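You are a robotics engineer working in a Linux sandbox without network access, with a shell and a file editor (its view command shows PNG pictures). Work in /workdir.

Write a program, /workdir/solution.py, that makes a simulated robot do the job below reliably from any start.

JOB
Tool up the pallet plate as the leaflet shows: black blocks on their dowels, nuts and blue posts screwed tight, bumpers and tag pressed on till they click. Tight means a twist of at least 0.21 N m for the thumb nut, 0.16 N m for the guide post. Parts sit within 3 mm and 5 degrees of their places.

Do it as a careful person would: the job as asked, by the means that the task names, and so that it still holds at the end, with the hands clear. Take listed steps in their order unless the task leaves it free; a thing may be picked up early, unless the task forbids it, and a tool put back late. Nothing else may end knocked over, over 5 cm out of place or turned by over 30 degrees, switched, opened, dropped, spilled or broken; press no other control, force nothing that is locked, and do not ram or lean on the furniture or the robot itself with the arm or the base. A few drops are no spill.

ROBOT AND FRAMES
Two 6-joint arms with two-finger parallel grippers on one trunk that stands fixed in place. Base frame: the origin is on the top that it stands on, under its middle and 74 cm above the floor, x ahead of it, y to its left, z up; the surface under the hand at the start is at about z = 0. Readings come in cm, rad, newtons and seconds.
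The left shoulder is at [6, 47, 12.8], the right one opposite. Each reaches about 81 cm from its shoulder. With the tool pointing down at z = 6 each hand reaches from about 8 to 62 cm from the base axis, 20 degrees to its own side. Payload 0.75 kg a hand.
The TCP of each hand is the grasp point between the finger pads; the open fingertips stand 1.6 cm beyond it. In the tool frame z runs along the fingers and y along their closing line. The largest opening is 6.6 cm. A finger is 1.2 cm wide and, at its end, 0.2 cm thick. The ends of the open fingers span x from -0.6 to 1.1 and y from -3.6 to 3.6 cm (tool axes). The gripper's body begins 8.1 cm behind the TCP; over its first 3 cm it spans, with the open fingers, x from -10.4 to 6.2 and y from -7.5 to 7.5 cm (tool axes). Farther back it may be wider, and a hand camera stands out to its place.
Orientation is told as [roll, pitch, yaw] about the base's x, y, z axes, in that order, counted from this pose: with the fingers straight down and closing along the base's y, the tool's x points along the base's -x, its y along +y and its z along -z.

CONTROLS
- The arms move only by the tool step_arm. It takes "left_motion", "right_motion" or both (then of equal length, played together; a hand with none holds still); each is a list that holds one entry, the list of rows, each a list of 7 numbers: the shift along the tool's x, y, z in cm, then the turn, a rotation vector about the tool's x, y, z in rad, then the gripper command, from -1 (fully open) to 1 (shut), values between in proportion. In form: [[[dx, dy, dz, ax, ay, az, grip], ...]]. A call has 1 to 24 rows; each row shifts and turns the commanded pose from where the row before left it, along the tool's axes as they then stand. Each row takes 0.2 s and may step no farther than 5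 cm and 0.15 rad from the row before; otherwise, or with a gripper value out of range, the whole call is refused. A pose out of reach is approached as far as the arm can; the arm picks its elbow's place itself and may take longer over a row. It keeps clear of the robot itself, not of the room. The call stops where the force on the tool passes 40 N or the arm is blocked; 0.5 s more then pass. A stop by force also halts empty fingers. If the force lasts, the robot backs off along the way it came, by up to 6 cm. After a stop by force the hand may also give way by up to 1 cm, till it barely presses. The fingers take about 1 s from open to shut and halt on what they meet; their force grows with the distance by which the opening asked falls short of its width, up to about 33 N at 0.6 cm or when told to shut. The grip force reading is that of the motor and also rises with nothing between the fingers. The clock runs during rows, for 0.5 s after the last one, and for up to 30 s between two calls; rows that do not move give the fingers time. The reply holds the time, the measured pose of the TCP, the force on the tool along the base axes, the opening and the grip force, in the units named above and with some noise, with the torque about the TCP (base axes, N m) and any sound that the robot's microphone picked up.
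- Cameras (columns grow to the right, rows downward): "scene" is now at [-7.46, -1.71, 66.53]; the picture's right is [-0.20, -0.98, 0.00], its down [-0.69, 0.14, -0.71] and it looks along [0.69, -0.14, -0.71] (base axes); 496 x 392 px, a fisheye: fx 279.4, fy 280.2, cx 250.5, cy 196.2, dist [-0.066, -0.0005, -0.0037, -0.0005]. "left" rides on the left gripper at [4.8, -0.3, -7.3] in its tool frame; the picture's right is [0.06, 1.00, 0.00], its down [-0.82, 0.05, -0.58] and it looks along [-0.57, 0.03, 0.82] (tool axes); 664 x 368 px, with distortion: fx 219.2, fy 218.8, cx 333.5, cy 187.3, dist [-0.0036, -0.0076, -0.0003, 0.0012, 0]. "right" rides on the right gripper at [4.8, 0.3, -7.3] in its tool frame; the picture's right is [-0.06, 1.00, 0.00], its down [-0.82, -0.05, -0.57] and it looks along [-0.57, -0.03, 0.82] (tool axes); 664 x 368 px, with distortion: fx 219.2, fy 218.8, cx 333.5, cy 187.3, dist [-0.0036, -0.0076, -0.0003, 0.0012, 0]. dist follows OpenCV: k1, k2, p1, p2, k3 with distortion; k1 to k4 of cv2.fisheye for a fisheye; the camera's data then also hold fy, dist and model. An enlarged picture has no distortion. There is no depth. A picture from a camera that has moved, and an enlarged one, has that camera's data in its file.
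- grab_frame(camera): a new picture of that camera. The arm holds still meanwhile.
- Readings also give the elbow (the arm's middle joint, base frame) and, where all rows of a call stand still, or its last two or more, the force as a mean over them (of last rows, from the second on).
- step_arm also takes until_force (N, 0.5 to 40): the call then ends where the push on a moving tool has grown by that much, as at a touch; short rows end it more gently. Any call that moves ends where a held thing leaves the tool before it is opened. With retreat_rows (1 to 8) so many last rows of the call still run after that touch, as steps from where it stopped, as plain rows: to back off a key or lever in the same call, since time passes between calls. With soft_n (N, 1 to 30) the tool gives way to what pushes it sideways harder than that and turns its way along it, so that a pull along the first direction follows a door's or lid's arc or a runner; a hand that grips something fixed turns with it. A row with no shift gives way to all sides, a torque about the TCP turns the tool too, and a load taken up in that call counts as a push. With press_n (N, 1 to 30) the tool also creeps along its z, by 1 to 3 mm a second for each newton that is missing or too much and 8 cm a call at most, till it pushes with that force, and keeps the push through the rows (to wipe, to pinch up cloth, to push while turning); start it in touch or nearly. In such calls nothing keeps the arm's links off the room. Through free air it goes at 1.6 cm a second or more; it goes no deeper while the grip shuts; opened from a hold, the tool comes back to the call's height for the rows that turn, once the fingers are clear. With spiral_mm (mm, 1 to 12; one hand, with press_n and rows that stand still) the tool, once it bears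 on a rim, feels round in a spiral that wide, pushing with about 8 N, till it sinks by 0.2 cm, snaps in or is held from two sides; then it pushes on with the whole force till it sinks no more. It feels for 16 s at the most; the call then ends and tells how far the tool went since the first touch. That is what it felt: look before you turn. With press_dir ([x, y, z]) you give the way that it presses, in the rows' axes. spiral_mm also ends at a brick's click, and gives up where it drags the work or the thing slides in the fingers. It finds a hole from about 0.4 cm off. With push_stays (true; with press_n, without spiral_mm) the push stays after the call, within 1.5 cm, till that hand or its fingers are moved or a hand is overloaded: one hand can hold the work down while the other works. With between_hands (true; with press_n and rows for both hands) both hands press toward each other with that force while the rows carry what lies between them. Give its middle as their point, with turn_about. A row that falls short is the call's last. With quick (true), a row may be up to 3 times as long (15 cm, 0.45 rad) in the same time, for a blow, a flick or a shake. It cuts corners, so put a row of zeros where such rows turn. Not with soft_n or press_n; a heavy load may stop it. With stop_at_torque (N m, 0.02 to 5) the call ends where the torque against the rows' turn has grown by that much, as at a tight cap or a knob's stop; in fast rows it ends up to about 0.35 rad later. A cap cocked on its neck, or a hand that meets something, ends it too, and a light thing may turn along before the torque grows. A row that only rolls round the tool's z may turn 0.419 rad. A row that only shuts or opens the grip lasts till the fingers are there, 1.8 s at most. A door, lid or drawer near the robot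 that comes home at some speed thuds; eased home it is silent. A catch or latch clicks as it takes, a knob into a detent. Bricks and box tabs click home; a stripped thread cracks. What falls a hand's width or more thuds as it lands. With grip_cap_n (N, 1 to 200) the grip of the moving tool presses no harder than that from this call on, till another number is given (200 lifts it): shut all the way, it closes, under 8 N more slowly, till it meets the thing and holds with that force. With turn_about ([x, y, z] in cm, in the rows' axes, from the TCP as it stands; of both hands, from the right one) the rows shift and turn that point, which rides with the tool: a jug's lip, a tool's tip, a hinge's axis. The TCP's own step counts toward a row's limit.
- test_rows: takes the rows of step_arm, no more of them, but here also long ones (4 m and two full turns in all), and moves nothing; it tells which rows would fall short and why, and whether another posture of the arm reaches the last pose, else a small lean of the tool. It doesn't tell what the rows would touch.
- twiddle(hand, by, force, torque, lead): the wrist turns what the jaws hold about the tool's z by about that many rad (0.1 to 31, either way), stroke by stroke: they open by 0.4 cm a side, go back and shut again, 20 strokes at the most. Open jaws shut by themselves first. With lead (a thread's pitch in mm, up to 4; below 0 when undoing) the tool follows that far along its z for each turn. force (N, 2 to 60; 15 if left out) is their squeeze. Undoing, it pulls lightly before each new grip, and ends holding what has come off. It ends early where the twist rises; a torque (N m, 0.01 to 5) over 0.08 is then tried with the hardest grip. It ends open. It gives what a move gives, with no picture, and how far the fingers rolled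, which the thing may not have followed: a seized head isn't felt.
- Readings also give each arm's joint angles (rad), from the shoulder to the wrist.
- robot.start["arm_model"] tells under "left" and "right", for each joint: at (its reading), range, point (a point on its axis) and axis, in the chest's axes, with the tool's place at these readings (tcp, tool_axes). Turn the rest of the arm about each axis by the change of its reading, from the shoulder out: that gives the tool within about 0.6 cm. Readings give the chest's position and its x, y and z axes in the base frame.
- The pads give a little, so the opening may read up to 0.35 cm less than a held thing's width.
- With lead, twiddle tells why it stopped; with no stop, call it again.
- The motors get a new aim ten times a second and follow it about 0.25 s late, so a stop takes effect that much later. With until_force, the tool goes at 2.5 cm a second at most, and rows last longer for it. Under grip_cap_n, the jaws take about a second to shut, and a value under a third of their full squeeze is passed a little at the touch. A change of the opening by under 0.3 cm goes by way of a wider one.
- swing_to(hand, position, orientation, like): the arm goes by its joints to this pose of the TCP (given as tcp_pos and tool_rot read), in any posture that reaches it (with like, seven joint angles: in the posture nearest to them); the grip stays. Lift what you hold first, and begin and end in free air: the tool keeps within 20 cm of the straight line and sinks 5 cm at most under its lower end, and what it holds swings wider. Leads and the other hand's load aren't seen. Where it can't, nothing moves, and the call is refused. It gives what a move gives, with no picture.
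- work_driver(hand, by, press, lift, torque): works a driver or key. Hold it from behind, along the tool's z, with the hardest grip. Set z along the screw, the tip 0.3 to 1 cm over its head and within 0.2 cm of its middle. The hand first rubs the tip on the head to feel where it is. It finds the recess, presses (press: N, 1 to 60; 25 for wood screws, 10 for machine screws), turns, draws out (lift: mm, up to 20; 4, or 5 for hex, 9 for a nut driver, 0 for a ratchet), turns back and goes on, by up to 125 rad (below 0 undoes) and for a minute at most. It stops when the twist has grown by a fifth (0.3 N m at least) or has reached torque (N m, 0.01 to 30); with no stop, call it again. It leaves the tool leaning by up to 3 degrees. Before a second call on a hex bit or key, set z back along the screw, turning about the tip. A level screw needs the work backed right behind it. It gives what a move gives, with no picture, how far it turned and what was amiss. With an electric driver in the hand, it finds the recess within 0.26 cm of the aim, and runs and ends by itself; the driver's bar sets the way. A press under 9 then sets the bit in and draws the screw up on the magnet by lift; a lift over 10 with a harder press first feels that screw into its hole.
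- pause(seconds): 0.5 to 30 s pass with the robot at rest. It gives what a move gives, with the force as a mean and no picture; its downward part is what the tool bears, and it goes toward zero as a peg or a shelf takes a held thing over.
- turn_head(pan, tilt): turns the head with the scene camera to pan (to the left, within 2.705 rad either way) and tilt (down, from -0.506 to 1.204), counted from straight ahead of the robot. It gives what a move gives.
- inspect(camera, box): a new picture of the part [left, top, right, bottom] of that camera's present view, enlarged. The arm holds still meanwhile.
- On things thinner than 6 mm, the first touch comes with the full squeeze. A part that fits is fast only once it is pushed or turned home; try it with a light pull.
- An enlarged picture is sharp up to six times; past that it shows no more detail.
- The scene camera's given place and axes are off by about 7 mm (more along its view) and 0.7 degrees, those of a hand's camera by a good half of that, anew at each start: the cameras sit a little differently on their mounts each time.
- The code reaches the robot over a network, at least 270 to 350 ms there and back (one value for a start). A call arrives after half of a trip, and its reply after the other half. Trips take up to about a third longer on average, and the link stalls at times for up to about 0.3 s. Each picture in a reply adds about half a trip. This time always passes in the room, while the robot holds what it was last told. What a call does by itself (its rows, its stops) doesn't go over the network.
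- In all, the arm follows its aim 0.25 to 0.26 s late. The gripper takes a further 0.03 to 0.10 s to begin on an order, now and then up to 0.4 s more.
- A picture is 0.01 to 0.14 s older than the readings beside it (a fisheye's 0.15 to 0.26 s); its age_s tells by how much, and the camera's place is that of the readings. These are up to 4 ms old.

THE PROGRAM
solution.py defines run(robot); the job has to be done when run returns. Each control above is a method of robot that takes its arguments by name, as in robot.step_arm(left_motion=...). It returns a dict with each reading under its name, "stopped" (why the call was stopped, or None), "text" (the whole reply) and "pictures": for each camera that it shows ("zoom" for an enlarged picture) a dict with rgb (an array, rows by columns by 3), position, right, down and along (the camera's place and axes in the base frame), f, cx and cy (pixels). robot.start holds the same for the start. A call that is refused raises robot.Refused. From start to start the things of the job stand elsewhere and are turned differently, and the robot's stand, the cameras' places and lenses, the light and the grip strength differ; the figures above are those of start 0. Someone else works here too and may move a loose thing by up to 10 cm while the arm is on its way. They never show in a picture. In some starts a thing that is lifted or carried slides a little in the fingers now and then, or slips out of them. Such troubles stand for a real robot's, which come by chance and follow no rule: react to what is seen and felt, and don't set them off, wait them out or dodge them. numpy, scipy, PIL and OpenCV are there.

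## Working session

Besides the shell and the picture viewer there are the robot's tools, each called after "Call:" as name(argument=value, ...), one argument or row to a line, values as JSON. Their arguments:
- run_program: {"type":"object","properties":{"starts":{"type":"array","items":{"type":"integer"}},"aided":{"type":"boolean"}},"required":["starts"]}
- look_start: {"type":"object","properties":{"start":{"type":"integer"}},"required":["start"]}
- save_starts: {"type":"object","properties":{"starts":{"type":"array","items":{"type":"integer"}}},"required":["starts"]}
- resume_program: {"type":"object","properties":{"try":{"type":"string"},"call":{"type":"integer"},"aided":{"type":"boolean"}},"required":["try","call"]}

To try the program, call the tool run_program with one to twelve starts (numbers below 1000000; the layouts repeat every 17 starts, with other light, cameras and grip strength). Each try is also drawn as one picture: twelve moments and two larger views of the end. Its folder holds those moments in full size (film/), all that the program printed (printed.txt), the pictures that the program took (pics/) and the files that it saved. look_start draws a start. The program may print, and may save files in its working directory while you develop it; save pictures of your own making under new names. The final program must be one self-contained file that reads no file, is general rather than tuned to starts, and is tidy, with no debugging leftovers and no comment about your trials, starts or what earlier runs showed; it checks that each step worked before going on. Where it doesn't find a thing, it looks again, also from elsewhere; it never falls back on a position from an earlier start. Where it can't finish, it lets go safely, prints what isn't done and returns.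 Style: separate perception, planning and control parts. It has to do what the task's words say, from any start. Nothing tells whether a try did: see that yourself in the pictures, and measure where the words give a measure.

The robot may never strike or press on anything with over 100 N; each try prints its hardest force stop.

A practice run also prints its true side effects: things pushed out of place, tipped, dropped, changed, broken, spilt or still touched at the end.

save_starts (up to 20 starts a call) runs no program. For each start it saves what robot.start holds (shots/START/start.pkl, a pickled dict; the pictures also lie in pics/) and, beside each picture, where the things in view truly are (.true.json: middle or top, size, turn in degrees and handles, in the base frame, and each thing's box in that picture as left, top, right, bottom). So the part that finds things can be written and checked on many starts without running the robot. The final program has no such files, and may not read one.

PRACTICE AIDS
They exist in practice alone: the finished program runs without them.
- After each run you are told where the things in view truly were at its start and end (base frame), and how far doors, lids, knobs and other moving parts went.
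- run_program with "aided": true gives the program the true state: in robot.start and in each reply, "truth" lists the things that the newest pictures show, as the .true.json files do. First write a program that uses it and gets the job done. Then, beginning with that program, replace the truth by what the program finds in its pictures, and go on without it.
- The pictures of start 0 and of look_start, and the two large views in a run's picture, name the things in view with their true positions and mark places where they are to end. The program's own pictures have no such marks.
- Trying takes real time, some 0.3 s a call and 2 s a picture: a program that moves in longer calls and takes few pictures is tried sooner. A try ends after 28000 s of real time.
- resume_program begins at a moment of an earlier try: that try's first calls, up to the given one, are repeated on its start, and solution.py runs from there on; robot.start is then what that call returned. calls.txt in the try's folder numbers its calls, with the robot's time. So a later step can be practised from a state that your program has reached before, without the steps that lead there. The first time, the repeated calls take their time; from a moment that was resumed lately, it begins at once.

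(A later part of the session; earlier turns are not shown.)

```bash
cd /workdir; cat dev/src/25_world.py dev/src/30_edges.py
```

```text
@dataclass(frozen=True)
class Handling:
    """How a kind of part is held and fastened."""
    holds: tuple            # heights of the TCP above the part's foot, the best first
    aside: float            # of the part's axis along the tool's x, where the pads have their middle
    period: float           # the turn after which the part fits again; 0 if it is round
    entry: float            # height above its seat at which it meets its peg or hole
    rest: float = 0.0       # height above its seat down to which it slides freely
    fastening: str = "set"  # or "click" or "screw"
    tight: float = 0.0      # the twist that the job asks for, in N m


HANDLING = {
    "tag": Handling((1.87,), 0.3, 0, 0.69, 0.25, "click"),
    "bumper": Handling((2.05,), 0.3, 0, 1.18, 0.55, "click"),
    "long bar": Handling((2.1,), 0.2, 2 * np.pi, 3.46),
    "short bar": Handling((2.1,), 0.2, 2 * np.pi, 3.46),
    "nut": Handling((1.95,), 0.05, 0, 1.26, 0.75, "screw", 0.21),
    "pin": Handling((3.3,), 0.3, 0, 1.57),
    "low block": Handling((2.4, 3.0), 0.2, np.pi, 1.02),
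    "tall block": Handling((7.2, 8.6), 0.0, np.pi, 1.02),
    "post": Handling((8.6, 12.0), 0.05, 0, 1.35, 0.55, "screw", 0.16),
}

STEEL, BLOCKS = ("nut", "pin"), ("low block", "tall block")
SLABS, WALLS = ("plate", "post holder"), ("trunk", "fence", "back wall")

# The leaflet's steps in their order: each part's seat in the plate's frame.
STEPS = (
    [("tag", upright(*TAG_PEG))]
    + [("bumper", upright(*corner)) for corner in CORNERS]
    + [("long bar", upright(*LONG_STUD)), ("short bar", upright(*SHORT_STUD, yaw=np.pi))]
    + [("nut", upright(*LONG_STUD, 2.2)), ("nut", upright(*SHORT_STUD, 2.2))]
    + [("pin", upright(-5.55, LONG_STUD[1], 0.63)), ("pin", upright(4.4, SHORT_STUD[1], 0.63))]
    + [("low block", upright(*place, yaw=np.pi / 2)) for place in LOW_BLOCKS]
    + [("tall block", upright(*TALL_BLOCK))]
    + [("post", upright(*place)) for place in POST_STUDS])


@dataclass(eq=False)
class Thing:
    kind: str
    pose: np.ndarray
    mounted: bool = False
    failed_grips: list = field(default_factory=list)
    barred_grips: list = field(default_factory=list)

    @property
    def shape(self):
        return SHAPES[self.kind]

    @property
    def handling(self):
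        return HANDLING[self.kind]

    @property
    def place(self):
        return self.pose[:3, 3]

    def apart(self, other):
        return np.linalg.norm(self.place[:2] - other.place[:2])


def placed(things):
    return [(thing.shape, thing.pose) for thing in things]


class World:
    """What is known of the bench: the plate's pose, the parts, and the things to stay clear of."""

    def __init__(self):
        self.plate = None
        self.parts = []
        self.fixtures = []
        self.lost = []

    def furnish(self, plate, shoulders):
        self.plate = plate
        self.fixtures = [Thing(kind, plate @ upright(*place, -PLATE_TOP)) for kind, place in FURNITURE.items()]
        self.fixtures += [Thing("arm foot", upright(*shoulder[:2])) for shoulder in shoulders]
        self.fixtures.append(Thing("trunk", np.eye(4)))

    def fixture(self, kind):
        return next(thing for thing in self.fixtures if thing.kind == kind)

    def on_bench(self, points):
        local = apply(inverse(self.plate), points)[..., :2]
        return np.all((local > BENCH[0] + 1.5) & (local < BENCH[1] - 1.5), axis=-1)

    def level(self, place):
        """The height of what a part would stand on there."""
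        for thing in map(self.fixture, SLABS):
            slab = thing.shape.solids[0]
            if slab.distance(apply(inverse(thing.pose), [(*place[:2], 0.4)]))[0] < 0:
                return slab.profile[-1, 1]
        return 0.0

    def loose(self, kind):
        return [part for part in self.parts if part.kind == kind and not part.mounted]

    def shortfall(self, kind):
        return sum(wanted == kind for wanted, _ in STEPS) - sum(part.kind == kind for part in self.parts)

    def undone(self):
        return STEPS[sum(part.mounted for part in self.parts):]

    def next_seat(self, kind):
        return next(self.plate @ place for wanted, place in self.undone() + STEPS if wanted == kind)

    def missing(self):
        return [kind for kind in HANDLING if self.shortfall(kind) > 0]

    def note(self, found):
        """Takes in the parts found in one picture. A part that is new though none of its kind is
        missing has been moved there from nearby."""
        found, unmatched = list(found), [part for part in self.parts if not part.mounted]
        pairs = [(new, old) for new in found for old in unmatched if new.kind == old.kind]
        for new, old in sorted(pairs, key=lambda pair: pair[0].apart(pair[1])):
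            if new in found and old in unmatched and new.apart(old) < (2.5 if self.shortfall(new.kind) > 0 else 12):
                old.pose = new.pose
                found.remove(new)
                unmatched.remove(old)
        self.parts += found

    def lose(self, part):
        """Strikes a part off, and keeps in mind where it was last."""
        self.parts.remove(part)
        self.lost.append(part)

    def others(self, part=None, within=25):
        """Shapes and poses of the parts that may hide some of this one."""
        return placed(other for other in self.parts if other is not part and (part is None or other.apart(part) < within))

    def assembly(self):
        """The plate with all that is mounted on it, in the plate's frame."""
        return Group([(PLATE, np.eye(4))]
                     + [(part.shape, inverse(self.plate) @ part.pose) for part in self.parts if part.mounted])

    def targets(self, shape, seat):
        """The pegs, or else the holes, that a part meets at its seat: as one shape, and its pose."""
        def met(pieces, pose):
            tops = [(*piece.at, piece.profile[-1, 1]) for piece in pieces]
            spots = apply(inverse(seat) @ pose, tops)
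            return [piece for piece, spot in zip(pieces, spots)
                    if spot[2] > 0.3 and shape.distance(np.array([[*spot[:2], 0.7]]))[0] < 0]

        for part in self.parts:
            if part.mounted and part.shape.marks and not met(PLATE.solids, self.plate):
                if holes := met(part.shape.marks, part.pose):
                    return Shape([], holes), part.pose
        return Shape(met(PLATE.solids, self.plate)), self.plate

    def spots(self, step, near):
        """A grid of places on the bench in front of the robot, those near a place first."""
        grid = np.moveaxis(np.mgrid[step // 2:64:step, -64:65:step, 0:1], 0, -1).reshape(-1, 3).astype(float)
        grid = grid[self.on_bench(grid)]
        return grid[np.argsort(np.linalg.norm(grid[:, :2] - near[:2], axis=1))]


def cloud_of(things):
    return np.vstack([apply(thing.pose, thing.shape.cloud) for thing in things])


# ======================================================================================
# Perception: pictures, and shapes fitted to their edges
# ======================================================================================

class View:
    """An undistorted picture. `read` is its camera's pose as told, `pose` as believed."""

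    def __init__(self, picture):
        self.rgb = picture["rgb"]
        self.focal = picture["f"]
        self.centre = np.array([picture["cx"], picture["cy"]], float)
        self.read = np.eye(4)
        axes = np.c_[picture["right"], picture["down"], picture["along"]]
        self.read[:3, :3] = Rotation.from_matrix(axes).as_matrix()
        self.read[:3, 3] = picture["position"]
        self.pose = self.read.copy()
        self.size = np.array(self.rgb.shape[1::-1])
        self.blind = np.zeros(self.rgb.shape[:2], np.uint8)
        self._slopes = self._streaks = None

    @property
    def eye(self):
        return self.pose[:3, 3]

    @property
    def slopes(self):
        """The colours' slopes along columns and rows, with the dark tones stretched."""
        if self._slopes is None:
            image = cv2.GaussianBlur(np.sqrt(self.rgb.astype(np.float32) + 12) * 22, (0, 0), 0.6)
            self._slopes = [cv2.Scharr(image, -1, *order, scale=1 / 32) for order in ((1, 0), (0, 1))]
        return self._slopes

    @property
    def streaks(self):
        """For eight directions of its normal, how clearly an edge passes near each pixel."""
        if self._streaks is None:
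            by_column, by_row = self.slopes
            xx, xy, yy = (np.mean(a * b, axis=2) for a, b in
                          ((by_column, by_column), (by_column, by_row), (by_row, by_row)))
            across = [np.sqrt(np.maximum(c * c * xx + 2 * c * s * xy + s * s * yy, 0))
                      for c, s in ((np.cos(a), np.sin(a)) for a in np.arange(8, dtype=np.float32) * np.pi / 8)]
            self._streaks = np.empty((8, *xx.shape), np.float32)
            for k in range(8):
                clean = np.maximum(across[k] - 1.2 * across[(k + 4) % 8], 0) ** 2
                self._streaks[k] = cv2.GaussianBlur(clean / (clean + 3.5 ** 2), (0, 0), 0.8)
            self._streaks -= 0.7 * cv2.blur(self._streaks.mean(axis=0), (15, 15))
            self._streaks[:, self.blind > 0] = 0
        return self._streaks

    def project(self, points):
        local = apply(inverse(self.pose), points)
        return self.focal * local[..., :2] / np.maximum(local[..., 2:], 0.1) + self.centre

    def rays(self, pixels):
        flat = (np.asarray(pixels, float) - self.centre) / self.focal
        return np.concatenate([flat, np.ones_like(flat[..., :1])], axis=-1) @ self.pose[:3, :3].T

    def on_level(self, pixels, height):
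        rays = self.rays(pixels)
        return self.eye + rays * (height - self.eye[2]) / np.minimum(rays[..., 2:], -1e-3)

    def sees(self, pixels, border=3):
        inside = np.all((pixels >= border) & (pixels < self.size - 1 - border), axis=-1)
        column, row = np.moveaxis(np.clip(np.round(pixels), 0, self.size - 1).astype(int), -1, 0)
        return inside & (self.blind[row, column] == 0)


def sample(image, pixels):
    """The image's values at a two-dimensional array of places."""
    return cv2.remap(image, pixels.astype(np.float32), None, cv2.INTER_LINEAR, borderMode=cv2.BORDER_REPLICATE)


class Edges:
    """A shape's visible outline in a view, with the picture's edges that lie near each point of it."""

    SPACING = 2.5
    FAINT = 2.5

    def __init__(self, view, shape, pose, others, reach):
        self.view = view
        points, tangents, owners = shape.outline(apply(inverse(pose), view.eye), view.focal, self.SPACING)
        world = apply(pose, points)
        pixels = view.project(world)
        seen = view.sees(pixels)
        seen[seen] = ~hidden(view.eye, world[seen], others)
        self.points, self.owners, self.pixels = points[seen], owners[seen], pixels[seen]
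        along = unit(view.project(apply(pose, self.points + 0.01 * tangents[seen])) - self.pixels)
        self.normals = np.c_[-along[:, 1], along[:, 0]]
        steps = np.arange(-reach - 1, reach + 2.0)
        self.offsets = np.zeros((len(self.points), len(steps) - 2))
        self.strengths = np.zeros_like(self.offsets)
        if len(self.points):
            self._search(steps, along)

    def _search(self, steps, along):
        places = self.pixels[:, None] + steps[:, None] * self.normals[:, None]
        by_column, by_row = (sample(slope, places) for slope in self.view.slopes)
        across, aside = (np.linalg.norm(by_column * way[:, None, :1] + by_row * way[:, None, 1:], axis=2) / 3 ** 0.5
                         for way in (self.normals, along))
        before, here, after = across[:, :-2], across[:, 1:-1], across[:, 2:]
        peak = (here > before) & (here >= after) & self.view.sees(places[:, 1:-1], 0)
        self.offsets = steps[1:-1] + 0.5 * (before - after) / np.minimum(before - 2 * here + after, -1e-6)
        clean = np.maximum(here - 1.2 * aside[:, 1:-1], 0)
        self.strengths = peak * clean ** 2 / (clean ** 2 + self.FAINT ** 2)

    def match(self, pose, blur):
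        """For each point, with the shape at this pose: how far the edge lies off it, and how surely."""
        moved = np.sum((self.view.project(apply(pose, self.points)) - self.pixels) * self.normals, axis=1)
        gaps = np.clip(self.offsets - moved[:, None], -99, 99)
        weights = self.strengths * np.exp(-0.5 * (gaps / blur) ** 2)
        total = weights.sum(axis=1)
        return np.sum(weights * gaps, axis=1) / np.maximum(total, 1e-9), total / (total + 0.3), weights.max(axis=1)

    def rates(self, pose, pivot):
        """How the points move along their normals with a twist of the shape about the pivot."""
        world = apply(pose, self.points)
        local = apply(inverse(self.view.pose), world)
        depth = np.maximum(local[:, 2:], 0.1)
        push = np.hstack([self.normals, -np.sum(self.normals * local[:, :2] / depth, axis=1, keepdims=True)])
        push = push * self.view.focal / depth @ self.view.pose[:3, :3].T @ pivot[:3, :3]
        return np.hstack([push, cross(apply(inverse(pivot), world), push)])


@dataclass
class Fit:
    pose: np.ndarray
    score: float
    count: int
    information: np.ndarray
    edges: list = field(repr=False)


def fit_shape(views, shape, pose, spread, pivot=None, others=(), reach=6):
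    """Moves a shape from `pose` onto the edges of the views. `spread` tells how far it is expected
    to move along and about the pivot's axes, `reach` how many pixels off it may be."""
    pivot = pose if pivot is None else pivot
    local = inverse(pivot) @ pose
    prior = np.diag(1 / np.square(spread))
    twist = np.zeros(6)
    information = np.zeros((6, 6))
    while True:
        edges = [Edges(view, shape, pose, others, int(reach) + 1) for view in views]
        all_rates = [edge.rates(pose, pivot @ from_twist(twist)) for edge in edges]
        for blur in np.geomspace(max(reach / 2, 0.9), max(reach / 5, 0.7), 6):
            information, pull = np.zeros((6, 6)), np.zeros(6)
            for edge, rates in zip(edges, all_rates):
                gaps, sureness, _ = edge.match(pose, blur)
                weighted = rates.T * sureness / (2 * blur) ** 2
                information += weighted @ rates
                pull += weighted @ gaps
            step = np.linalg.solve(information + prior, pull - prior @ twist)
            twist = twist_of(from_twist(twist) @ from_twist(step))
            pose = pivot @ from_twist(twist) @ local
        if reach <= 2:
            break
        reach = max(reach / 2, 2)
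    agreement = np.concatenate([edge.match(pose, 0.8)[2] for edge in edges])
    return Fit(pose, agreement.mean() if len(agreement) else 0.0, len(agreement), information, edges)


def slide(view, pixels, normals, reach):
    """How well an outline lies on the view's edges for each shift of up to `reach` pixels."""
    total = np.zeros((2 * reach + 1, 2 * reach + 1), np.float32)
    directions = np.round(np.arctan2(normals[:, 1], normals[:, 0]) * 8 / np.pi).astype(int) % 8
    width, height = view.size.tolist()
    streaks, span = view.streaks, len(total)
    for (column, row), direction in zip((np.round(pixels).astype(int) - reach).tolist(), directions.tolist()):
        left, top = max(column, 0), max(row, 0)
        right, bottom = min(column + span, width), min(row + span, height)
        if left < right and top < bottom:
            total[top - row:bottom - row, left - column:right - column] += streaks[direction, top:bottom, left:right]
    return total / max(len(pixels), 1)


def summits(scores, count, apart=7):
    """The highest local maxima of a map made by `slide`: their shifts and scores."""
    rows, columns = np.nonzero(scores == cv2.dilate(scores, np.ones((apart, apart))))
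    best = np.argsort(-scores[rows, columns])[:count]
    return np.c_[columns, rows][best] - len(scores) // 2, scores[rows, columns][best]


def trace(view, shape, pose):
    """A shape's outline in a view, inside the picture or not: pixels, normals and owners."""
    points, tangents, owners = shape.outline(apply(inverse(pose), view.eye), view.focal, 3)
    pixels = view.project(apply(pose, points))
    along = unit(view.project(apply(pose, points + 0.01 * tangents)) - pixels)
    return pixels, np.c_[-along[:, 1], along[:, 0]], owners


def match_pattern(view, shape, pose, spread, pivot, reach):
    """Poses, best first, at which a shape's many small pieces all lie on something like them."""
    pixels, normals, owners = trace(view, shape, pose)
    pieces = shape.solids + shape.marks
    middles, maps = [], []
    for index in np.unique(owners):
        middle = apply(pose, pieces[index].middle)
        place = view.project(middle)
        if pieces[index].reach < 3 and np.all(np.abs(place - view.size / 2) < view.size / 2 + reach / 2):
            middles.append(middle)
            maps.append(slide(view, pixels[owners == index], normals[owners == index], reach))
    if len(maps) < 3:
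        return []
    middles = np.array(middles)
    places = view.project(middles)

    def moved(twist):
        return view.project(apply(pivot @ from_twist(twist) @ inverse(pivot), middles)) - places

    def rates_at(twist):
        return np.stack([(moved(twist + step) - moved(twist)) / 1e-3 for step in 1e-3 * np.eye(6)], axis=2) * spread

    rates = rates_at(np.zeros(6))
    peaks = [summits(scores, 5) for scores in maps]
    owner = np.concatenate([np.full(len(shifts), k) for k, (shifts, _) in enumerate(peaks)])
    shifts, heights = (np.concatenate(column) for column in zip(*peaks))
    first, second = np.nonzero(owner[:, None] < owner)
    design = np.concatenate([rates[owner[first]], rates[owner[second]]], axis=1)
    gram = design @ design.transpose(0, 2, 1) + 4 * np.eye(4)
    guesses = (design.transpose(0, 2, 1) @ np.linalg.solve(gram, np.c_[shifts[first], shifts[second]][..., None]))[..., 0]
    misses = np.linalg.norm(np.einsum("pak,gk->gpa", rates[owner], guesses) - shifts, axis=2)
    votes = np.sum(heights * np.exp(-0.5 * (misses / 4) ** 2), axis=1) - 0.02 * np.sum(guesses ** 2, axis=1)
    results = []
    for guess in guesses[np.argsort(-votes)[:25]]:
        for blur in (6, 4, 3, 2):
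            gaps = shifts - moved(guess * spread)[owner]
            weights = np.maximum(heights, 0) * np.exp(-0.5 * np.sum(gaps ** 2, axis=1) / blur ** 2)
            design = rates_at(guess * spread)[owner]
            normal = np.einsum("p,pak,pal->kl", weights, design, design) + np.eye(6)
            guess = guess + np.linalg.solve(normal, np.einsum("p,pak,pa->k", weights, design, gaps) - guess)
        if all(np.abs(moved(guess * spread) - moved(other * spread)).max() > 4 for _, other in results):
            results.append((weights.sum() - 0.02 * guess @ guess, guess))
    results.sort(key=lambda result: -result[0])
    return [pivot @ from_twist(guess * spread) @ inverse(pivot) @ pose for _, guess in results[:3]]
```

```bash
cd /workdir; cat dev/src/40_find.py dev/src/42_survey.py
```

```text
# ======================================================================================
# Perception: the plate, the fingers and the parts
# ======================================================================================

def merit(fit):
    return fit.score * fit.count ** 0.25


def find_plate(view, pose, spread, pivot, reach):
    fits = [fit_shape([view], PLATE, guess, spread, pivot, reach=4)
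            for guess in match_pattern(view, PLATE, pose, spread, pivot, reach)]
    return max(fits, key=merit, default=None)


def find_fingers(view, opening):
    """Where the hand's camera truly sits in the tool's frame, by the fingertips that it sees."""
    fingers = Fingers(opening)
    pixels, normals, _ = trace(view, fingers, np.eye(4))
    shifts, _ = summits(slide(view, pixels, normals, int(view.focal * 0.13)), 6, apart=11)
    guesses = [pose_of(view.pose[:3, :3] @ np.r_[shift * 10 / view.focal, depth])
               for shift in shifts for depth in (-0.4, 0.4)]
    spread = np.r_[[0.5] * 3, [1e-3] * 3]
    fit = max((fit_shape([view], fingers, guess, spread, reach=view.focal / 40) for guess in guesses),
              key=lambda fit: fit.score)
    return view.eye - fit.pose[:3, 3], fit.score


def candidates(view, shape, poses, reach, count):
    """The poses, slid level by up to `reach` cm from the given ones, that lie best on the edges,
    each with its score."""
    found = []
    for pose in poses:
        middle = apply(pose, (0, 0, 0.7 * shape.height))
        pixels, normals, _ = trace(view, shape, pose)
        scores = slide(view, pixels, normals, int(reach * view.focal / np.linalg.norm(middle - view.eye)) + 1)
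        for shift, score in zip(*summits(scores, 2)):
            found.append((score, shifted(pose, view.on_level(view.project(middle) + shift, middle[2]) - middle)))
    return ranked(found)[:count]


def fit_standing(view, kind, pose, others, reach):
    spread = np.r_[0.5, 0.5, 0.15, 0.004, 0.004, 0.08 if HANDLING[kind].period else 1e-4]
    return fit_shape([view], SHAPES[kind], pose, spread, others=others, reach=reach)


def find_standing(view, part, others, radius):
    """A part that stands upright within `radius` cm of where it is believed to be."""
    period = part.handling.period
    steps = np.arange(-(radius // 1.5), radius // 1.5 + 1) * 1.5
    poses = [shifted(part.pose, (x, y, 0)) @ upright(0, 0, 0, turn) for x in steps for y in steps
             for turn in ([-0.08, 0, 0.08] if period else [0])]
    fits = [fit_standing(view, part.kind, pose, others, view.focal / 60)
            for _, pose in candidates(view, part.shape, poses, 1.0, 4)]
    for fit in fits:
        if any(shape.distance(apply(inverse(pose) @ fit.pose, [part.shape.middle]))[0] < 0 for shape, pose in others):
            fit.score = 0.0
    best = max(fits, key=lambda fit: merit(fit) * (1 - 0.05 * np.linalg.norm(fit.pose[:3, 3] - part.place)))
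    if period > np.pi:
        both_ways = (fit_standing(view, part.kind, best.pose @ upright(0, 0, 0, turn), others, 3) for turn in (0, np.pi))
        best = max(both_ways, key=lambda fit: fit.score)
    return best


def find_held(view, shape, pose, tool):
    """A part between the fingers: it may have slid along the pads, or turned about their closing line."""
    pivot = tool @ pose_of((0.3, 0, 0.8))
    spread = np.r_[0.3, 0.04, 0.3, 0.008, 0.06, 0.008]
    best = fit_shape([view], shape, pose, spread, pivot, reach=view.focal / 50)
    if best.score < 0.45:
        slips = [pose_of((x, 0, z), (0, turn, 0)) for x, z, turn in
                 itertools.product((-0.3, 0.3), (-0.3, 0.3, 0.8), (-0.3, -0.1, 0.1, 0.3))]
        rival = max((fit_shape([view], shape, pivot @ slip @ inverse(pivot) @ pose, spread, pivot, reach=view.focal / 50)
                     for slip in slips), key=merit)
        if merit(rival) > 1.15 * merit(best):
            return rival
    return best


def find_seat(wide, close, world, seat, targets, pose, held):
    """A seat as the hand's camera sees it: by the plate with all that is on it, and then by the
    seat's own pegs or holes, which are one shape with its pose."""
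    guesses = [pose] + [guess for _, guess in candidates(close, targets, [pose], 0.6, 2)]
    fit = max((fit_shape([wide, close], world.assembly(), guess @ inverse(pose) @ world.plate,
                         np.r_[0.2, 0.2, 0.12, [0.005] * 3], pose_of(seat[:3, 3]), [held], wide.focal / 50)
               for guess in guesses), key=merit)
    show('plate', wide, fit, world.assembly(), world.plate, seat, [held])  # dbg
    screens = [held] + [(shape, place) for shape, place in world.others() if place is not pose]
    seat, pose = (fit.pose @ inverse(world.plate) @ it for it in (seat, pose))
    fit = fit_shape([close], targets, pose, np.r_[0.15, 0.15, 0.02, 1e-4, 1e-4, 0.003], seat, screens, close.focal / 70)
    show('target', close, fit, targets, pose, seat, screens)  # dbg
    if fit.score > 0.4:
        seat = fit.pose @ inverse(pose) @ seat
    return upright(*seat[:3, 3], yaw_of(seat))


def find_leaflet(view, plate):
    """The pose of the leaflet's sheet, which leans on its stand behind the plate."""
    shape = SHAPES["leaflet"]
    poses = [plate @ upright(x, y, -PLATE_TOP, yaw) @ SHEET
             for x, y, yaw in itertools.product((14, 20), (-9, -3, 3, 9), np.linspace(-0.2, 0.2, 9))]
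    fits = [fit_shape([view], shape, pose, np.r_[2, 2, 1, 0.02, 0.02, 0.05], pose_of(pose[:3, 3]), reach=8)
            for _, pose in candidates(view, shape, poses, 5, 4)]
    return max(fits, key=merit)


def tints(view, bench):
    """The kinds of parts that share a colour, each with a picture that is 1 where a pixel has that
    colour, -1 where it has not, and 0 where it cannot be told. Colours count against the grey of
    the bench's pixels. Black may gleam, and steel mirrors anything pale."""
    image = cv2.GaussianBlur(view.rgb.astype(np.float32), (0, 0), 0.8)
    greys = image[bench[:, 1], bench[:, 0]]
    light = greys.mean(axis=1)
    image /= np.median(greys[light > 0.6 * np.percentile(light, 75)], axis=0) + 1
    red, green, blue = cv2.split(image)
    brightest = np.maximum(np.maximum(red, green), blue)
    warmth, yellowish = (red - blue) / (brightest + 0.1), green - blue > 0.6 * (red - blue)
    pale, glare = np.abs(warmth) < 0.42, (brightest > 1.6) | (view.rgb[..., 0] > 250)
    ground = cv2.medianBlur(np.uint8(np.minimum(100 * brightest, 255)), 61) / 100
    slope = np.sqrt(sum(np.mean(slope ** 2, axis=2) for slope in view.slopes))
    odd = cv2.morphologyEx(np.uint8((slope > 3) | (np.abs(brightest - ground) > 0.15)), cv2.MORPH_CLOSE, np.ones((5, 5)))
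    masks = [(("post",), warmth < -0.45, False), (("bumper",), (warmth > 0.42) & ~yellowish, False),
             (("tag", "long bar", "short bar"), (warmth > 0.25) & yellowish, glare),
             (BLOCKS, pale & (brightest < 0.45), False), (BLOCKS, pale & (brightest < 0.72), False),
             (STEEL, pale & (brightest > 0.25) & (odd > 0), pale & (brightest > 0.25))]
    return [(kinds, np.float32(np.where(mask, 1, unsure - 1.0) * (view.blind == 0))) for kinds, mask, unsure in masks]


def overlay(view, evidence, shape, pose, pixel):
    """Slides a shape's silhouette over a pixel to where it is best filled and framed by the
    evidence. Returns how well, 2 at best, and the shape's pose."""
    corners = view.project(apply(pose, shape.hull))
    span = np.ptp(corners, axis=0)
    zoom, rim = min(1.0, 40 / span.max()), 3
    origin = zoom * corners.min(axis=0) - rim
    inside = np.zeros((zoom * span[::-1] + 2 * rim + 2).astype(int), np.uint8)
    cv2.fillConvexPoly(inside, cv2.convexHull(np.round(zoom * corners - origin).astype(np.int32)), 1)
    frame = cv2.dilate(inside, np.ones((2 * rim + 1,) * 2)) - inside
    pattern = np.float32(inside / inside.sum() - frame / frame.sum())
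    last = np.array(inside.shape[::-1]) - 1
    around = cv2.warpAffine(evidence, np.c_[zoom * np.eye(2), last - zoom * pixel], (2 * last + 1).tolist())
    _, score, _, corner = cv2.minMaxLoc(cv2.matchTemplate(around, pattern, cv2.TM_CCORR) - 4.0 * (inside[::-1, ::-1] == 0))
    middle = apply(pose, shape.middle)
    shift = pixel + (corner - last - origin) / zoom
    return score, shifted(pose, view.on_level(view.project(middle) + shift, middle[2]) - middle)


def overlay_standing(view, world, evidence, kind, pixel):
    """How well a standing part of this kind matches the evidence at a pixel, and its pose."""
    shape = SHAPES[kind]

    def standing(pixel):
        level = world.level(view.on_level(pixel, shape.middle[2] + 1))
        return upright(*view.on_level(pixel, shape.middle[2] + level)[:2], level)

    pose = standing(pixel)
    if kind in STEEL:
        score, pose = candidates(view, shape, [pose], 1.8, 1)[0]
        inside = view.project(apply(pose, 0.7 * shape.hull + 0.3 * shape.middle))
        return 2.0 * (score > 0.26 and np.mean(sample(evidence, inside[None]) < -0.5) < 0.12), pose
    for turns in (np.arange(10) * np.pi / 10, (-0.16, -0.08, 0, 0.08, 0.16)) if HANDLING[kind].period else [[0]]:
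        cover, pose = best_of(overlay(view, evidence, shape, pose @ upright(0, 0, 0, turn), pixel) for turn in turns)
        pose = standing(view.project(apply(pose, shape.middle))) @ upright(0, 0, 0, yaw_of(pose))
        if cover < 0.6:
            break
    return cover, pose


def identify(view, world, kinds, evidence, pixel, found):
    """The part of one of these kinds that shows at a pixel, or None."""
    fits = []
    for kind in kinds:
        cover, pose = overlay_standing(view, world, evidence, kind, pixel)
        middle = apply(pose, SHAPES[kind].middle)
        behind = view.on_level(view.project(middle), 0.3)
        if cover > 0.9 and not hidden(view.eye, behind[None], placed(found))[0]:
            fit = fit_standing(view, kind, pose, placed(found), 0.4 * view.focal / np.linalg.norm(middle - view.eye) + 2)
            print('      ?', kind, pixel, round(cover, 2), round(fit.score, 2), fit.count, fit.pose[:2, 3].round(1))  # dbg
            if fit.score > (0.45 if kinds == STEEL else 0.9 - 0.28 * cover) and fit.count > 15:
                fits.append((merit(fit) * cover, Thing(kind, upright(*fit.pose[:2, 3], pose[2, 3], yaw_of(fit.pose)))))
    return best_of(fits)[1] if fits else None


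def shows_whole(view, part):
    return view.sees(view.project(apply(part.pose, part.shape.hull * (1.15, 1.15, 1))), 1).mean() > 0.95


def find_parts(view, world):
    """The loose parts that a picture shows on the bench."""
    pixels = np.moveaxis(np.mgrid[3:view.size[0] - 3:3, 3:view.size[1] - 3:3], 0, -1).reshape(-1, 2)
    points = view.on_level(pixels, 0.9)
    scale = np.linalg.norm(points - view.eye, axis=1) / view.focal
    on_bench = view.sees(pixels) & world.on_bench(points) & (scale < 0.17)
    pixels, points, scale = pixels[on_bench], points[on_bench], scale[on_bench]
    mounted, found = [part for part in world.parts if part.mounted], []
    for kinds, evidence in tints(view, pixels) if len(pixels) > 200 else ():
        depths = cv2.distanceTransform(np.uint8(evidence > 0), cv2.DIST_L2, 3)[pixels[:, 1], pixels[:, 0]] * scale
        seeds = np.flatnonzero(depths > 0.4)
        seeds = seeds[np.argsort(-depths[seeds])]
        known = [thing for thing in world.fixtures if thing.kind not in SLABS or kinds == STEEL]
        seeds = seeds[~hidden(view.eye, points[seeds], placed(known + mounted + found), 0.6)]
        for _ in range(20 if kinds == STEEL else 8):
            if not len(seeds):
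                break
            spent = np.linalg.norm(points[seeds] - points[seeds[0]], axis=1) < 2 + depths[seeds[0]]
            if part := identify(view, world, kinds, evidence, pixels[seeds[0]], mounted + found):
                found.append(part)
                spent |= hidden(view.eye, points[seeds], placed([part]), 0.6)
            seeds = seeds[~spent]
    return [part for part in found if shows_whole(view, part) and world.on_bench(part.place)]


def refresh(view, world):
    """Brings the world up to date with a picture from close by."""
    amiss = bool(world.missing())
    for part in world.parts:
        middle, others = apply(part.pose, part.shape.middle), world.others(part)
        if (not part.mounted and np.linalg.norm(middle - view.eye) < 0.12 * view.focal and shows_whole(view, part)
                and not hidden(view.eye, middle[None], others)[0]):
            fit = find_standing(view, part, others, 1.5)
            print('     track', part.kind, round(fit.score, 2), (fit.pose - part.pose)[:2, 3].round(1))  # dbg
            if fit.score > 0.4:
                part.pose = upright(*fit.pose[:2, 3], part.pose[2, 3], yaw_of(fit.pose))
            amiss |= fit.score <= 0.4
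    if amiss:
        world.note(find_parts(view, world))
```

```bash
cd /workdir; cat dev/src/50_kin.py dev/src/52_calib.py dev/src/55_plan.py
```

```text
# ======================================================================================
# Planning: the arm's kinematics
# ======================================================================================

class Chain:
    """The six joints of one arm, from the model that the robot tells."""

    JOINTS = [0, 1, 3, 4, 5, 6]
    STRAIGHTEST = 0.5

    def __init__(self, model, chest):
        self.at = np.array(model["at"])[self.JOINTS]
        self.range = np.array(model["range"])[self.JOINTS]
        self.points = apply(chest, model["point"])[self.JOINTS]
        self.axes = unit(np.array(model["axis"])[self.JOINTS] @ chest[:3, :3].T)
        tool = pose_of(model["tcp"], Rotation.from_matrix(np.transpose(model["tool_axes"])).as_rotvec())
        self.tool = chest @ tool
        self.shoulder = self.points[1]
        self.handedness = np.where([1, 0, 0, 1, 0, 1], np.sign(self.axes[0, 2]), 1)

    def frames(self, joints):
        """The tool's pose, and each joint's point and axis."""
        motion = np.eye(4)
        points, axes = np.empty((6, 3)), np.empty((6, 3))
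        for k, angle in enumerate(joints - self.at):
            points[k], axes[k] = apply(motion, self.points[k]), motion[:3, :3] @ self.axes[k]
            turn = pose_of(turn=self.axes[k] * angle)
            turn[:3, 3] = self.points[k] - turn[:3, :3] @ self.points[k]
            motion = motion @ turn
        return motion @ self.tool, points, axes

    def forward(self, joints):
        return self.frames(joints)[0]

    def jacobian(self, joints):
        tool, points, axes = self.frames(joints)
        return np.c_[cross(axes, tool[:3, 3] - points), axes].T

    def solve(self, pose, joints):
        """The joint angles near `joints` that reach the pose, or None."""
        weights = np.array([1, 1, 1, 20, 20, 20])
        for _ in range(25):
            tool, points, axes = self.frames(joints)
            error = np.append(pose[:3, 3] - tool[:3, 3], twist_of(pose @ inverse(tool))[3:]) * weights
            if np.abs(error).max() < 2e-3:
                return joints
            rates = np.hstack([cross(axes, tool[:3, 3] - points), axes]) * weights
            step = np.linalg.solve(rates @ rates.T + 0.05 * np.eye(6), rates @ error)
            joints = joints + step / max(1, np.abs(step).max() / 0.5)
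        return None

    def leverage(self, joints):
        """Gravity's pull on shoulder and elbow, 1 at a middling reach."""
        points = self.frames(joints)[1]
        elbow, wrist = (np.linalg.norm(points[k, :2] - points[1, :2]) for k in (2, 4))
        return np.array([(wrist + 0.6 * elbow) / 54, (wrist - elbow) / 30])


class Calibration:
    """Where an arm's tool and camera truly are, given its joint readings.

    The unknowns are six joint offsets, the camera's seat on its mount, the shift of the arm's foot
    against the frame that the plate anchors, and the flex of shoulder and elbow under gravity."""

    SPREAD = np.r_[0.015, 0.008, 0.008, 0.045, 0.025, 0.045, [0.35] * 3, [0.006] * 3,
                   1.5, 1.5, 0.15, 0.002, 0.002, 0.012, 0.012, 0.012]

    def __init__(self, chain, mount):
        self.chain = chain
        self.told_mount = mount
        self.values = np.zeros(len(self.SPREAD))
        self.sightings = []
        self.seat = None

    @property
    def mount(self):
        return self.told_mount @ from_twist(self.values[6:12])

    @property
    def foot(self):
        return from_twist(self.values[12:18])

    def offsets(self, joints):
        return self.values[:6] + np.r_[0, self.values[18:] * (self.chain.leverage(joints) - 1), 0, 0, 0]

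    def tool(self, joints):
        return self.foot @ self.chain.forward(joints + self.offsets(joints))

    def joints(self, tool, near):
        """The readings at which the tool truly has this pose, or None."""
        true = self.chain.solve(inverse(self.foot) @ tool, near + self.values[:6])
        return None if true is None else true - self.offsets(true)

    def add_sighting(self, joints, camera, information):
        """The camera was seen to have this pose at these readings."""
        floor = np.diag([0.03] * 3 + [0.0015] * 3) ** 2
        covariance = 0.5 * np.linalg.inv(information + 1e-2 * np.eye(6)) + floor
        self.sightings.append((joints, camera, np.linalg.inv(np.linalg.cholesky(covariance))))

    def misfits(self, values):
        """Takes on these values; returns how far they and the sightings are off, in standard deviations."""
        self.values = values
        rows = [weight @ twist_of(inverse(self.tool(joints) @ self.mount) @ camera)
                for joints, camera, weight in self.sightings]
        seat = [] if self.seat is None else (self.mount[:3, 3] - self.seat) / 0.05
        return np.concatenate([*rows, seat, values / self.SPREAD])


def refit(*calibrations):
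    """Fits the unknowns of one arm, or of both, whose feet are then shifted alike."""
    def misfits(values):
        shares = values.reshape(len(calibrations), -1)
        unlike = (shares[0] - shares[-1])[12:18] / np.repeat([0.15, 0.003], 3)
        return np.concatenate([*map(Calibration.misfits, calibrations, shares), unlike])

    values = np.concatenate([calibration.values for calibration in calibrations])
    scale = np.tile(Calibration.SPREAD, len(calibrations))
    misfits(least_squares(misfits, values, x_scale=scale, loss="soft_l1", f_scale=2, ftol=1e-4).x)


# ======================================================================================
# Planning: grips and ways that keep clear of everything
# ======================================================================================

# Boxes in the tool's frame, as (x, y, z) from and to. A finger's y counts from its pad.
FINGER_BOXES = np.array([[(-0.4, 0, 0.6), (1.1, 0.6, 1.6)], [(-0.7, 0, -0.5), (1.3, 1.05, 0.6)],
                         [(-1.2, 0, -2.0), (1.7, 1.7, -0.5)], [(-1.7, 0, -3.5), (2.1, 2.4, -2.0)],
                         [(-2.5, 0, -8.1), (2.9, 2.7, -3.5)]])
BODY_BOXES = np.array([[(-3.6, -7.5, -14), (3.6, 7.5, -8.1)], [(-10.4, -3.2, -16), (0, 3.2, -8.1)],
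                       [(3, -1.5, -14), (6.3, 1.5, -7.2)], [(3.3, -1.5, -7.2), (5.7, 1.5, -5.9)],
                       [(-4.5, -4.5, -28), (4.5, 4.5, -8.1)]])
BODY_BOUND = np.array([[(-10.4, -7.5, -16), (6.3, 7.5, -8.1)]])


def grip_for(opening):
    return float(np.clip(1 - 2 * opening / OPEN, -1, 1))


def gripper_boxes(opening):
    left = FINGER_BOXES + (0, opening / 2, 0)
    return np.concatenate([left, np.sort(left * (1, -1, 1), axis=1), BODY_BOXES])


def corners_of(boxes):
    return np.vstack([boxes[:, pick, range(3)] for pick in itertools.product((0, 1), repeat=3)])


def gap(points, pose, boxes):
    """How near the points come to boxes that have this pose; below zero where they enter one."""
    local = apply(inverse(pose), points)
    local = local[np.all((local > boxes[:, 0].min(axis=0) - 4) & (local < boxes[:, 1].max(axis=0) + 4), axis=1)]
    outside = np.maximum(boxes[:, 0] - local[:, None], local[:, None] - boxes[:, 1])
    distances = np.linalg.norm(np.maximum(outside, 0), axis=2) + np.minimum(outside.max(axis=2), 0)
    return distances.min(initial=4.0)


def grip_of(handling, hold, yaw, lean=0.0, along=0.0):
    """The tool's pose in the frame of a part that it holds: turned, leaning about its closing line,
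    and moved along the part's side."""
    about_pads = pose_of((along - handling.aside, 0, 0.8)) @ pose_of(turn=(0, lean, 0)) @ pose_of((0, 0, -0.8))
    return upright(0, 0, hold + 0.25 * abs(lean), yaw) @ TOOL_DOWN @ about_pads


def unlikeness(tool, other):
    return np.linalg.norm(twist_of(inverse(tool) @ other) * (0.3, 0.3, 0.3, 1, 1, 1))


def breadth(shape, grip):
    """A part's width between the fingers."""
    return np.ptp(shape.hull @ grip[:3, 1])


def opening_for(shape, grip):
    """The opening of the fingers as they come down round a part."""
    return min(breadth(shape, grip) + 2.0, OPEN)


def leaning(tool, pivot, out, lean):
    """The tool's pose, tipped about a point so that its fingers point more along a level direction."""
    return pose_of(pivot, (out[1] * lean, -out[0] * lean, 0)) @ shifted(tool, -pivot)


def turns(period, count=24):
    """The turns about its axis that leave a part as good as it was."""
    return np.arange(0, 2 * np.pi - 1e-6, period or 2 * np.pi / count)


def outlook(tool, points):
    """About what share of these points the hand's camera sees past the fingers, the near ones counting most."""
    x, y, _ = apply(inverse(tool), points).T
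    weights = 1 / (1 + (x * x + y * y) / 100)
    return weights @ ((x < 6.5) & (x > 0.5 - 0.35 * np.abs(y)) & (np.abs(y) < 16)) / weights.sum()


class Planner:
    """Plans for one arm among the things of the world, but for the part that it handles."""

    MARGIN = 2.0
    TIGHTEST, AMPLE = -0.2, 0.9
    ELBOW_ROOM = 8.0

    def __init__(self, calibration, world, part=None):
        self.calibration, self.chain, self.world, self.part = calibration, calibration.chain, world, part
        things = [thing for thing in world.parts + world.fixtures if thing is not part]
        self.walls = cloud_of(thing for thing in things if thing.kind in WALLS)
        self.obstacles = cloud_of(thing for thing in things if thing.kind not in WALLS)
        self.everything = np.vstack([self.walls, self.obstacles])

    def outward(self, place):
        return unit(place[:2] - self.chain.shoulder[:2])

    def posture(self, tool):
        """The joint angles, elbow up, off the fence and well inside their ranges, that reach a pose; or None."""
        chain = self.chain
        x, y = self.outward(tool[:3, 3])
        bearing = np.arctan2(y, x)
        roll = wrap(yaw_of(tool @ TOOL_DOWN) - bearing)
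        joints = self.calibration.joints(tool, np.array([bearing, 0.3, 1.5, 0, 1.3, -roll]) * chain.handedness)
        if joints is None or np.any(joints < chain.range[:, 0] + 0.1) or np.any(joints > chain.range[:, 1] - 0.1):
            return None
        elbow = apply(inverse(self.world.fixture("fence").pose) @ self.calibration.foot, chain.frames(joints)[1][2])
        return joints if joints[2] > chain.STRAIGHTEST and elbow[1] < -self.ELBOW_ROOM else None

    def within_reach(self, tool):
        """The pose, with the hand leaning as far as it takes to reach it; or None."""
        place = tool[:3, 3]
        way = np.sign(np.linalg.norm(place[:2] - self.chain.shoulder[:2]) - 35)
        for lean in np.arange(0, 0.8, 0.04):
            pose = leaning(tool, place, self.outward(place), way * lean)
            if self.posture(pose) is not None:
                return pose
        return None

    def foot_gap(self, tool, opening):
        """How far the fingers keep from the space about the arm's foot that the robot keeps them out of."""
        corners = corners_of(gripper_boxes(opening)[:2 * len(FINGER_BOXES)])
        corners = apply(inverse(self.calibration.foot) @ tool, corners)
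        return np.maximum(np.linalg.norm(corners[:, :2] - self.chain.shoulder[:2], axis=1) - 10.9, corners[:, 2] - 8).min()

    def room(self, tool, opening, rise=0.0):
        """The gripper's least clearance at a pose and on its way up from there; a little more
        where the whole outline of its body is clear too."""
        near = self.everything[np.linalg.norm(self.everything[:, :2] - tool[:2, 3], axis=1) < 24]
        boxes = gripper_boxes(opening)
        least = min(apply(tool, corners_of(BODY_BOXES))[:, 2].min() + 0.4, 2.0)
        for height in np.arange(0, rise + 0.1, 2.0):
            least = min(least, gap(near, raised(tool, height), boxes))
            if least < -0.5:
                break
        return least + 0.15 * np.clip(gap(near, tool, BODY_BOUND), -2, 1) * (least > 0.5)

    def free_height(self, tool, opening, load=None):
        """How far a tool has to be raised to pass safely with its load, a shape and its pose."""
        near = self.obstacles[np.linalg.norm(self.obstacles[:, :2] - tool[:2, 3], axis=1) < 26]
        boxes = gripper_boxes(opening)
        for height in range(30):
            pose = raised(tool, height)
            clear = (apply(pose, (0, 0, 1.6))[2] > 1.5 and gap(near, pose, boxes) > self.MARGIN
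                     and self.foot_gap(pose, opening) > 1)
            if clear and load is not None:
                shape, grasp = load
                bounds = np.array([[shape.hull.min(axis=0), shape.hull.max(axis=0)]])
                clear = (gap(near, pose @ grasp, bounds) > self.MARGIN - 0.5
                         and apply(pose @ grasp, shape.hull)[:, 2].min() > 1.5)
            if clear:
                break
        return height

    def lifted_way(self, postures, opening, load):
        """Tool poses from posture to posture, lifted over what lies between."""
        poses = []
        for start, goal in zip(postures, postures[1:]):
            first, last = (self.calibration.tool(joints)[:3, 3] for joints in (start, goal))
            count = int(max(np.linalg.norm((last - first)[:2]) / 1.8, np.abs(goal - start).max() / 0.12)) + 2
            for joints, level in zip(np.linspace(start, goal, count), np.linspace(first[2], last[2], count)):
                pose = self.calibration.tool(joints)
                poses.append(raised(pose, level - pose[2, 3]))
        levels = np.array([pose[2, 3] + self.free_height(pose, opening, load) for pose in poses])
        apart = np.abs(np.arange(len(poses)) - np.arange(len(poses))[:, None])
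        levels = np.max(levels - 1.2 * np.maximum(apart - 1, 0), axis=1)
        poses = [raised(pose, level - pose[2, 3]) for pose, level in zip(poses, levels)]
        return [pose if (near := self.within_reach(pose)) is None else near for pose in poses]

    def way(self, start, goal, opening, load=None):
        """The way between two postures. Where the direct one grazes a wall or has to climb high,
        the wrist rolls first, or last, or out in the open."""
        ends, boxes = [self.calibration.tool(joints) for joints in (start, goal)], gripper_boxes(opening)
        wanted = min(self.MARGIN, *(gap(self.walls, end, boxes) for end in ends)) - 0.3
        out_in_the_open = self.posture(self.facing(upright(24, self.chain.shoulder[1] / 2, 14)))
        routes = []
        for stops in ([], [(goal, start)], [(start, goal)], [(out_in_the_open, start), (out_in_the_open, goal)]):
            postures = [start, *(np.append(arm[:5], wrist[5]) for arm, wrist in stops), goal]
            poses = self.lifted_way(postures, opening, load)
            lack = max(wanted - min(gap(self.walls, pose, boxes) for pose in poses), 0)
            climb = max(max(pose[2, 3] for pose in poses) - max(20, *(end[2, 3] for end in ends)), 0)
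            routes.append((-30 * lack - climb - 0.1 * len(poses), poses))
            if lack + climb < 1e-3:
                break
        return best_of(routes)[1] + ends[1:]

    def lookout(self, place, yaw, height):
        """A pose, turned about as wanted, from which the hand's camera looks down on a place."""
        options = []
        choices = itertools.product(wrap(turns(0, 12)), np.linspace(-0.75, 0.75, 11), (0, -5, 5))
        for cost, turn, lean, side in sorted((abs(t) + 3 * abs(l) + 0.3 * abs(s), t, l, s) for t, l, s in choices):
            if options and -cost < best_of(options)[0]:
                break
            tool = tool_at(*place[:2], height, yaw + turn) @ pose_of((2.5, side, 0))
            tool = leaning(tool, place, self.outward(place), lean)
            climb = self.free_height(tool, OPEN)
            tool = raised(tool, climb)
            room = min(gap(self.walls, tool, gripper_boxes(OPEN)), self.MARGIN)
            if climb < 12 and room > 0 and self.posture(tool) is not None:
                options.append((2 * (room - self.MARGIN) - cost - 0.15 * climb, tool))
        if not options:
            raise Setback("there is no place to look from")
        return best_of(options)[1]

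    def grips(self, pose, awkward=False):
        """The ways to take the part where it has this pose, each with its worth. An awkward grip
        may lean, be off the middle or span the part's length."""
        part, shape, handling, options = self.part, self.part.shape, self.part.handling, []
        yaws, leans, shares = turns(min(handling.period, np.pi)), [0], [0]
        if awkward:
            yaws, leans = turns(min(handling.period, np.pi / 2)), np.linspace(-0.75, 0.75, 11)
            shares = [0, -1, 1] if handling.period else [0]
        for (rank, hold), yaw, lean, share in itertools.product(enumerate(handling.holds), yaws, leans, shares):
            along = share * min(np.max(shape.hull @ (np.cos(yaw), np.sin(yaw), 0)) / 2, 2.5)
            grip = grip_of(handling, hold, yaw, lean, along)
            tool, opening = pose @ grip, opening_for(shape, grip)
            foot_gap = self.foot_gap(tool, opening)
            barred = any(unlikeness(tool, other) < 0.13 for other in part.barred_grips)
            if barred or foot_gap < -1 or breadth(shape, grip) > OPEN - 1.2:
                continue
            room = min(self.room(tool, opening, 6), 0.6 * foot_gap + 0.45)
            posture = self.posture(tool) if room > self.TIGHTEST else None
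            if posture is None or self.posture(raised(tool, 3.5)) is None:
                continue
            failures = sum(unlikeness(tool, other) < 0.9 for other in part.failed_grips)
            stretch = max(1.3 - posture[2], 0)
            strain = 0.1 * abs(posture[5]) + 0.3 * rank + 1.2 * abs(lean) + 0.4 * abs(share) + 1.5 * stretch
            options.append((room + min(room - 0.4, 0) - strain - failures, grip))
        return ranked(options)

    def any_grips(self, pose):
        """The grips for just moving the part, each with its worth, the best first."""
        if self.within_reach(self.facing(pose)) is None:
            return []
        options = self.grips(pose)
        return options if options and options[0][0] > self.AMPLE else self.grips(pose, awkward=True)

    def seating(self, grip, seat, period, screwed=False):
        """The best of the part's poses that a seat allows when it is so held, with its worth; or None."""
        handling, options = self.part.handling, []
        sights = apply(self.world.plate, [piece.middle for piece in PLATE.solids + PLATE.marks])
        for turn in turns(period):
            pose = seat @ upright(0, 0, 0, turn)
            tool = pose @ grip
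            posture = self.posture(raised(tool, handling.entry + 2.3))
            room = self.room(tool, breadth(self.part.shape, grip) + 1, 6) if posture is not None or screwed else 0
            if screwed and room < 0.2:
                return None
            if posture is not None and room > self.TIGHTEST:
                roll = posture[5] * self.chain.handedness[5]
                strain = 0.1 * abs(roll) + 0.5 * max(roll - 0.5, 0) * screwed
                options.append((room - strain + 1.5 * outlook(tool, sights), pose))
        return best_of(options)

    def mounting(self, grip, seat):
        handling = self.part.handling
        return self.seating(grip, seat, handling.period, handling.fastening == "screw")

    def direct_grips(self, pose, seat):
        """The grips on the part at this pose with which it can be mounted too, each with its worth, the best first."""
        if self.posture(self.facing(seat)) is None or self.within_reach(self.facing(pose)) is None:
            return []
        handling, mountings, options = self.part.handling, {}, []
        for awkward in (False,) if handling.fastening == "screw" else (False, True):
            options = []
            for worth, grip in self.grips(pose, awkward):
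                key = tuple(np.round(grip[:3].ravel() if handling.period else grip[2], 1))
                if key not in mountings:
                    mountings[key] = self.mounting(grip, seat)
                if mountings[key]:
                    options.append((worth, mountings[key][0], grip))
            if any(worth > self.AMPLE for worth, _, _ in options):
                break
        easiest = max((ease for _, ease, _ in options), default=0)
        return ranked((worth + 0.6 * (ease - easiest), grip) for worth, ease, grip in options)

    def stands(self, seat, grasp, opening, sights):
        """Poses beside a seat, the best first, from which the camera sees these points past the held part."""
        shape, mount = self.part.shape, self.calibration.mount[:3, 3]
        over = raised(seat, self.part.handling.entry + 2.2) @ inverse(grasp)
        level_axes, options = upright(0, 0, 0, yaw_of(over @ TOOL_DOWN))[:3, :3], []
        for step in itertools.product((-2, 0, 2, 3.5, 5), (0, -4, 4, -6, 6), [0]):
            stand = shifted(over, level_axes @ step)
            climb = self.free_height(stand, opening, (shape, grasp))
            if (stand := self.within_reach(raised(stand, climb))) is not None:
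                x, _, z = (apply(inverse(stand), sights) - mount).T
                screens = self.world.others(self.part, 99) + [(shape, stand @ grasp)]
                shown = (x > -0.38 * z) & (x < 0.02 * z) & ~hidden(apply(stand, mount), sights + (0, 0, 0.5), screens, 0.3)
                options.append((10 * shown.mean() - 0.3 * np.linalg.norm(step) - 0.5 * climb, stand))
        return [stand for _, stand in ranked(options)] or [over]

    def facing(self, pose):
        """A tool just over a pose, with its wrist in the middle of its range."""
        x, y = self.outward(pose[:3, 3])
        return tool_at(*pose[:2, 3], pose[2, 3] + 3, np.arctan2(y, x))

    def free_spots(self, near):
        """Poses where the part may be set down: roomy ones near a place first. Only a part whose
        turn has come may stand on the plate."""
        shape, spots = self.part.shape, []
        due = self.world.undone()[0][0] == self.part.kind
        ample = 5 + 0.6 * shape.height
        for spot in self.world.spots(2, near):
            points = self.everything[np.linalg.norm(self.everything[:, :2] - spot[:2], axis=1) < shape.radius + ample]
            for yaw in turns(0, 12)[:6] if self.part.handling.period else [0]:
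                outline = apply(inverse(self.world.plate) @ upright(*spot[:2], 0, yaw), shape.hull)[:, :2]
                pose = upright(*spot[:2], PLATE_TOP * (due and np.all(np.abs(outline) < (9.5, 18.5))), yaw)
                above = apply(inverse(pose), points[points[:, 2] > pose[2, 3] + 0.3])
                clearance = shape.distance(above * (1, 1, 0) + shape.middle).min(initial=ample)
                if clearance > 2.2:
                    spots.append((3 * clearance - np.linalg.norm(spot[:2] - near), pose))
        return [pose for _, pose in ranked(spots)]


def paced(poses, pace):
    """Poses along a way, one to a row: at most `pace` cm apart, and gentler at both ends."""
    steps = [twist_of(inverse(first) @ second) for first, second in zip(poses, poses[1:])]
    marks = np.cumsum([0] + [max(np.linalg.norm(step[:3]) / pace, np.linalg.norm(step[3:]) / 0.125, 1e-6)
                             for step in steps])
    rows = int(marks[-1] + 0.9) + 2
    speeds = np.minimum(np.minimum(np.arange(rows) + 1, rows - np.arange(rows)) / 3, 1)
    reached = np.interp(np.cumsum(speeds) / speeds.sum() * marks[-1], marks, np.arange(len(marks)))
    legs = np.minimum(reached.astype(int), len(steps) - 1)
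    return [poses[leg] @ from_twist(steps[leg] * (where - leg)) for leg, where in zip(legs, reached)]


class Search:
    """Where a peg or hole may lie, counted from where it was seen, after the places tried in vain."""

    STEP = 0.025
    GRID = np.moveaxis(np.mgrid[-18:19, -18:19], 0, -1) * STEP
    CATCH = 0.095

    def __init__(self):
        squares = np.sum(self.GRID ** 2, axis=2)
        self.odds = np.exp(-0.5 * squares / 0.06 ** 2) + 0.05 * np.exp(-0.5 * squares / 0.15 ** 2)

    def missed(self, place):
        self.odds *= 1 - 0.85 * np.exp(-(np.linalg.norm(self.GRID - place, axis=2) / self.CATCH) ** 4)

    def best(self):
        return self.GRID.reshape(-1, 2)[cv2.GaussianBlur(self.odds, (0, 0), 0.06 / self.STEP).argmax()]
```

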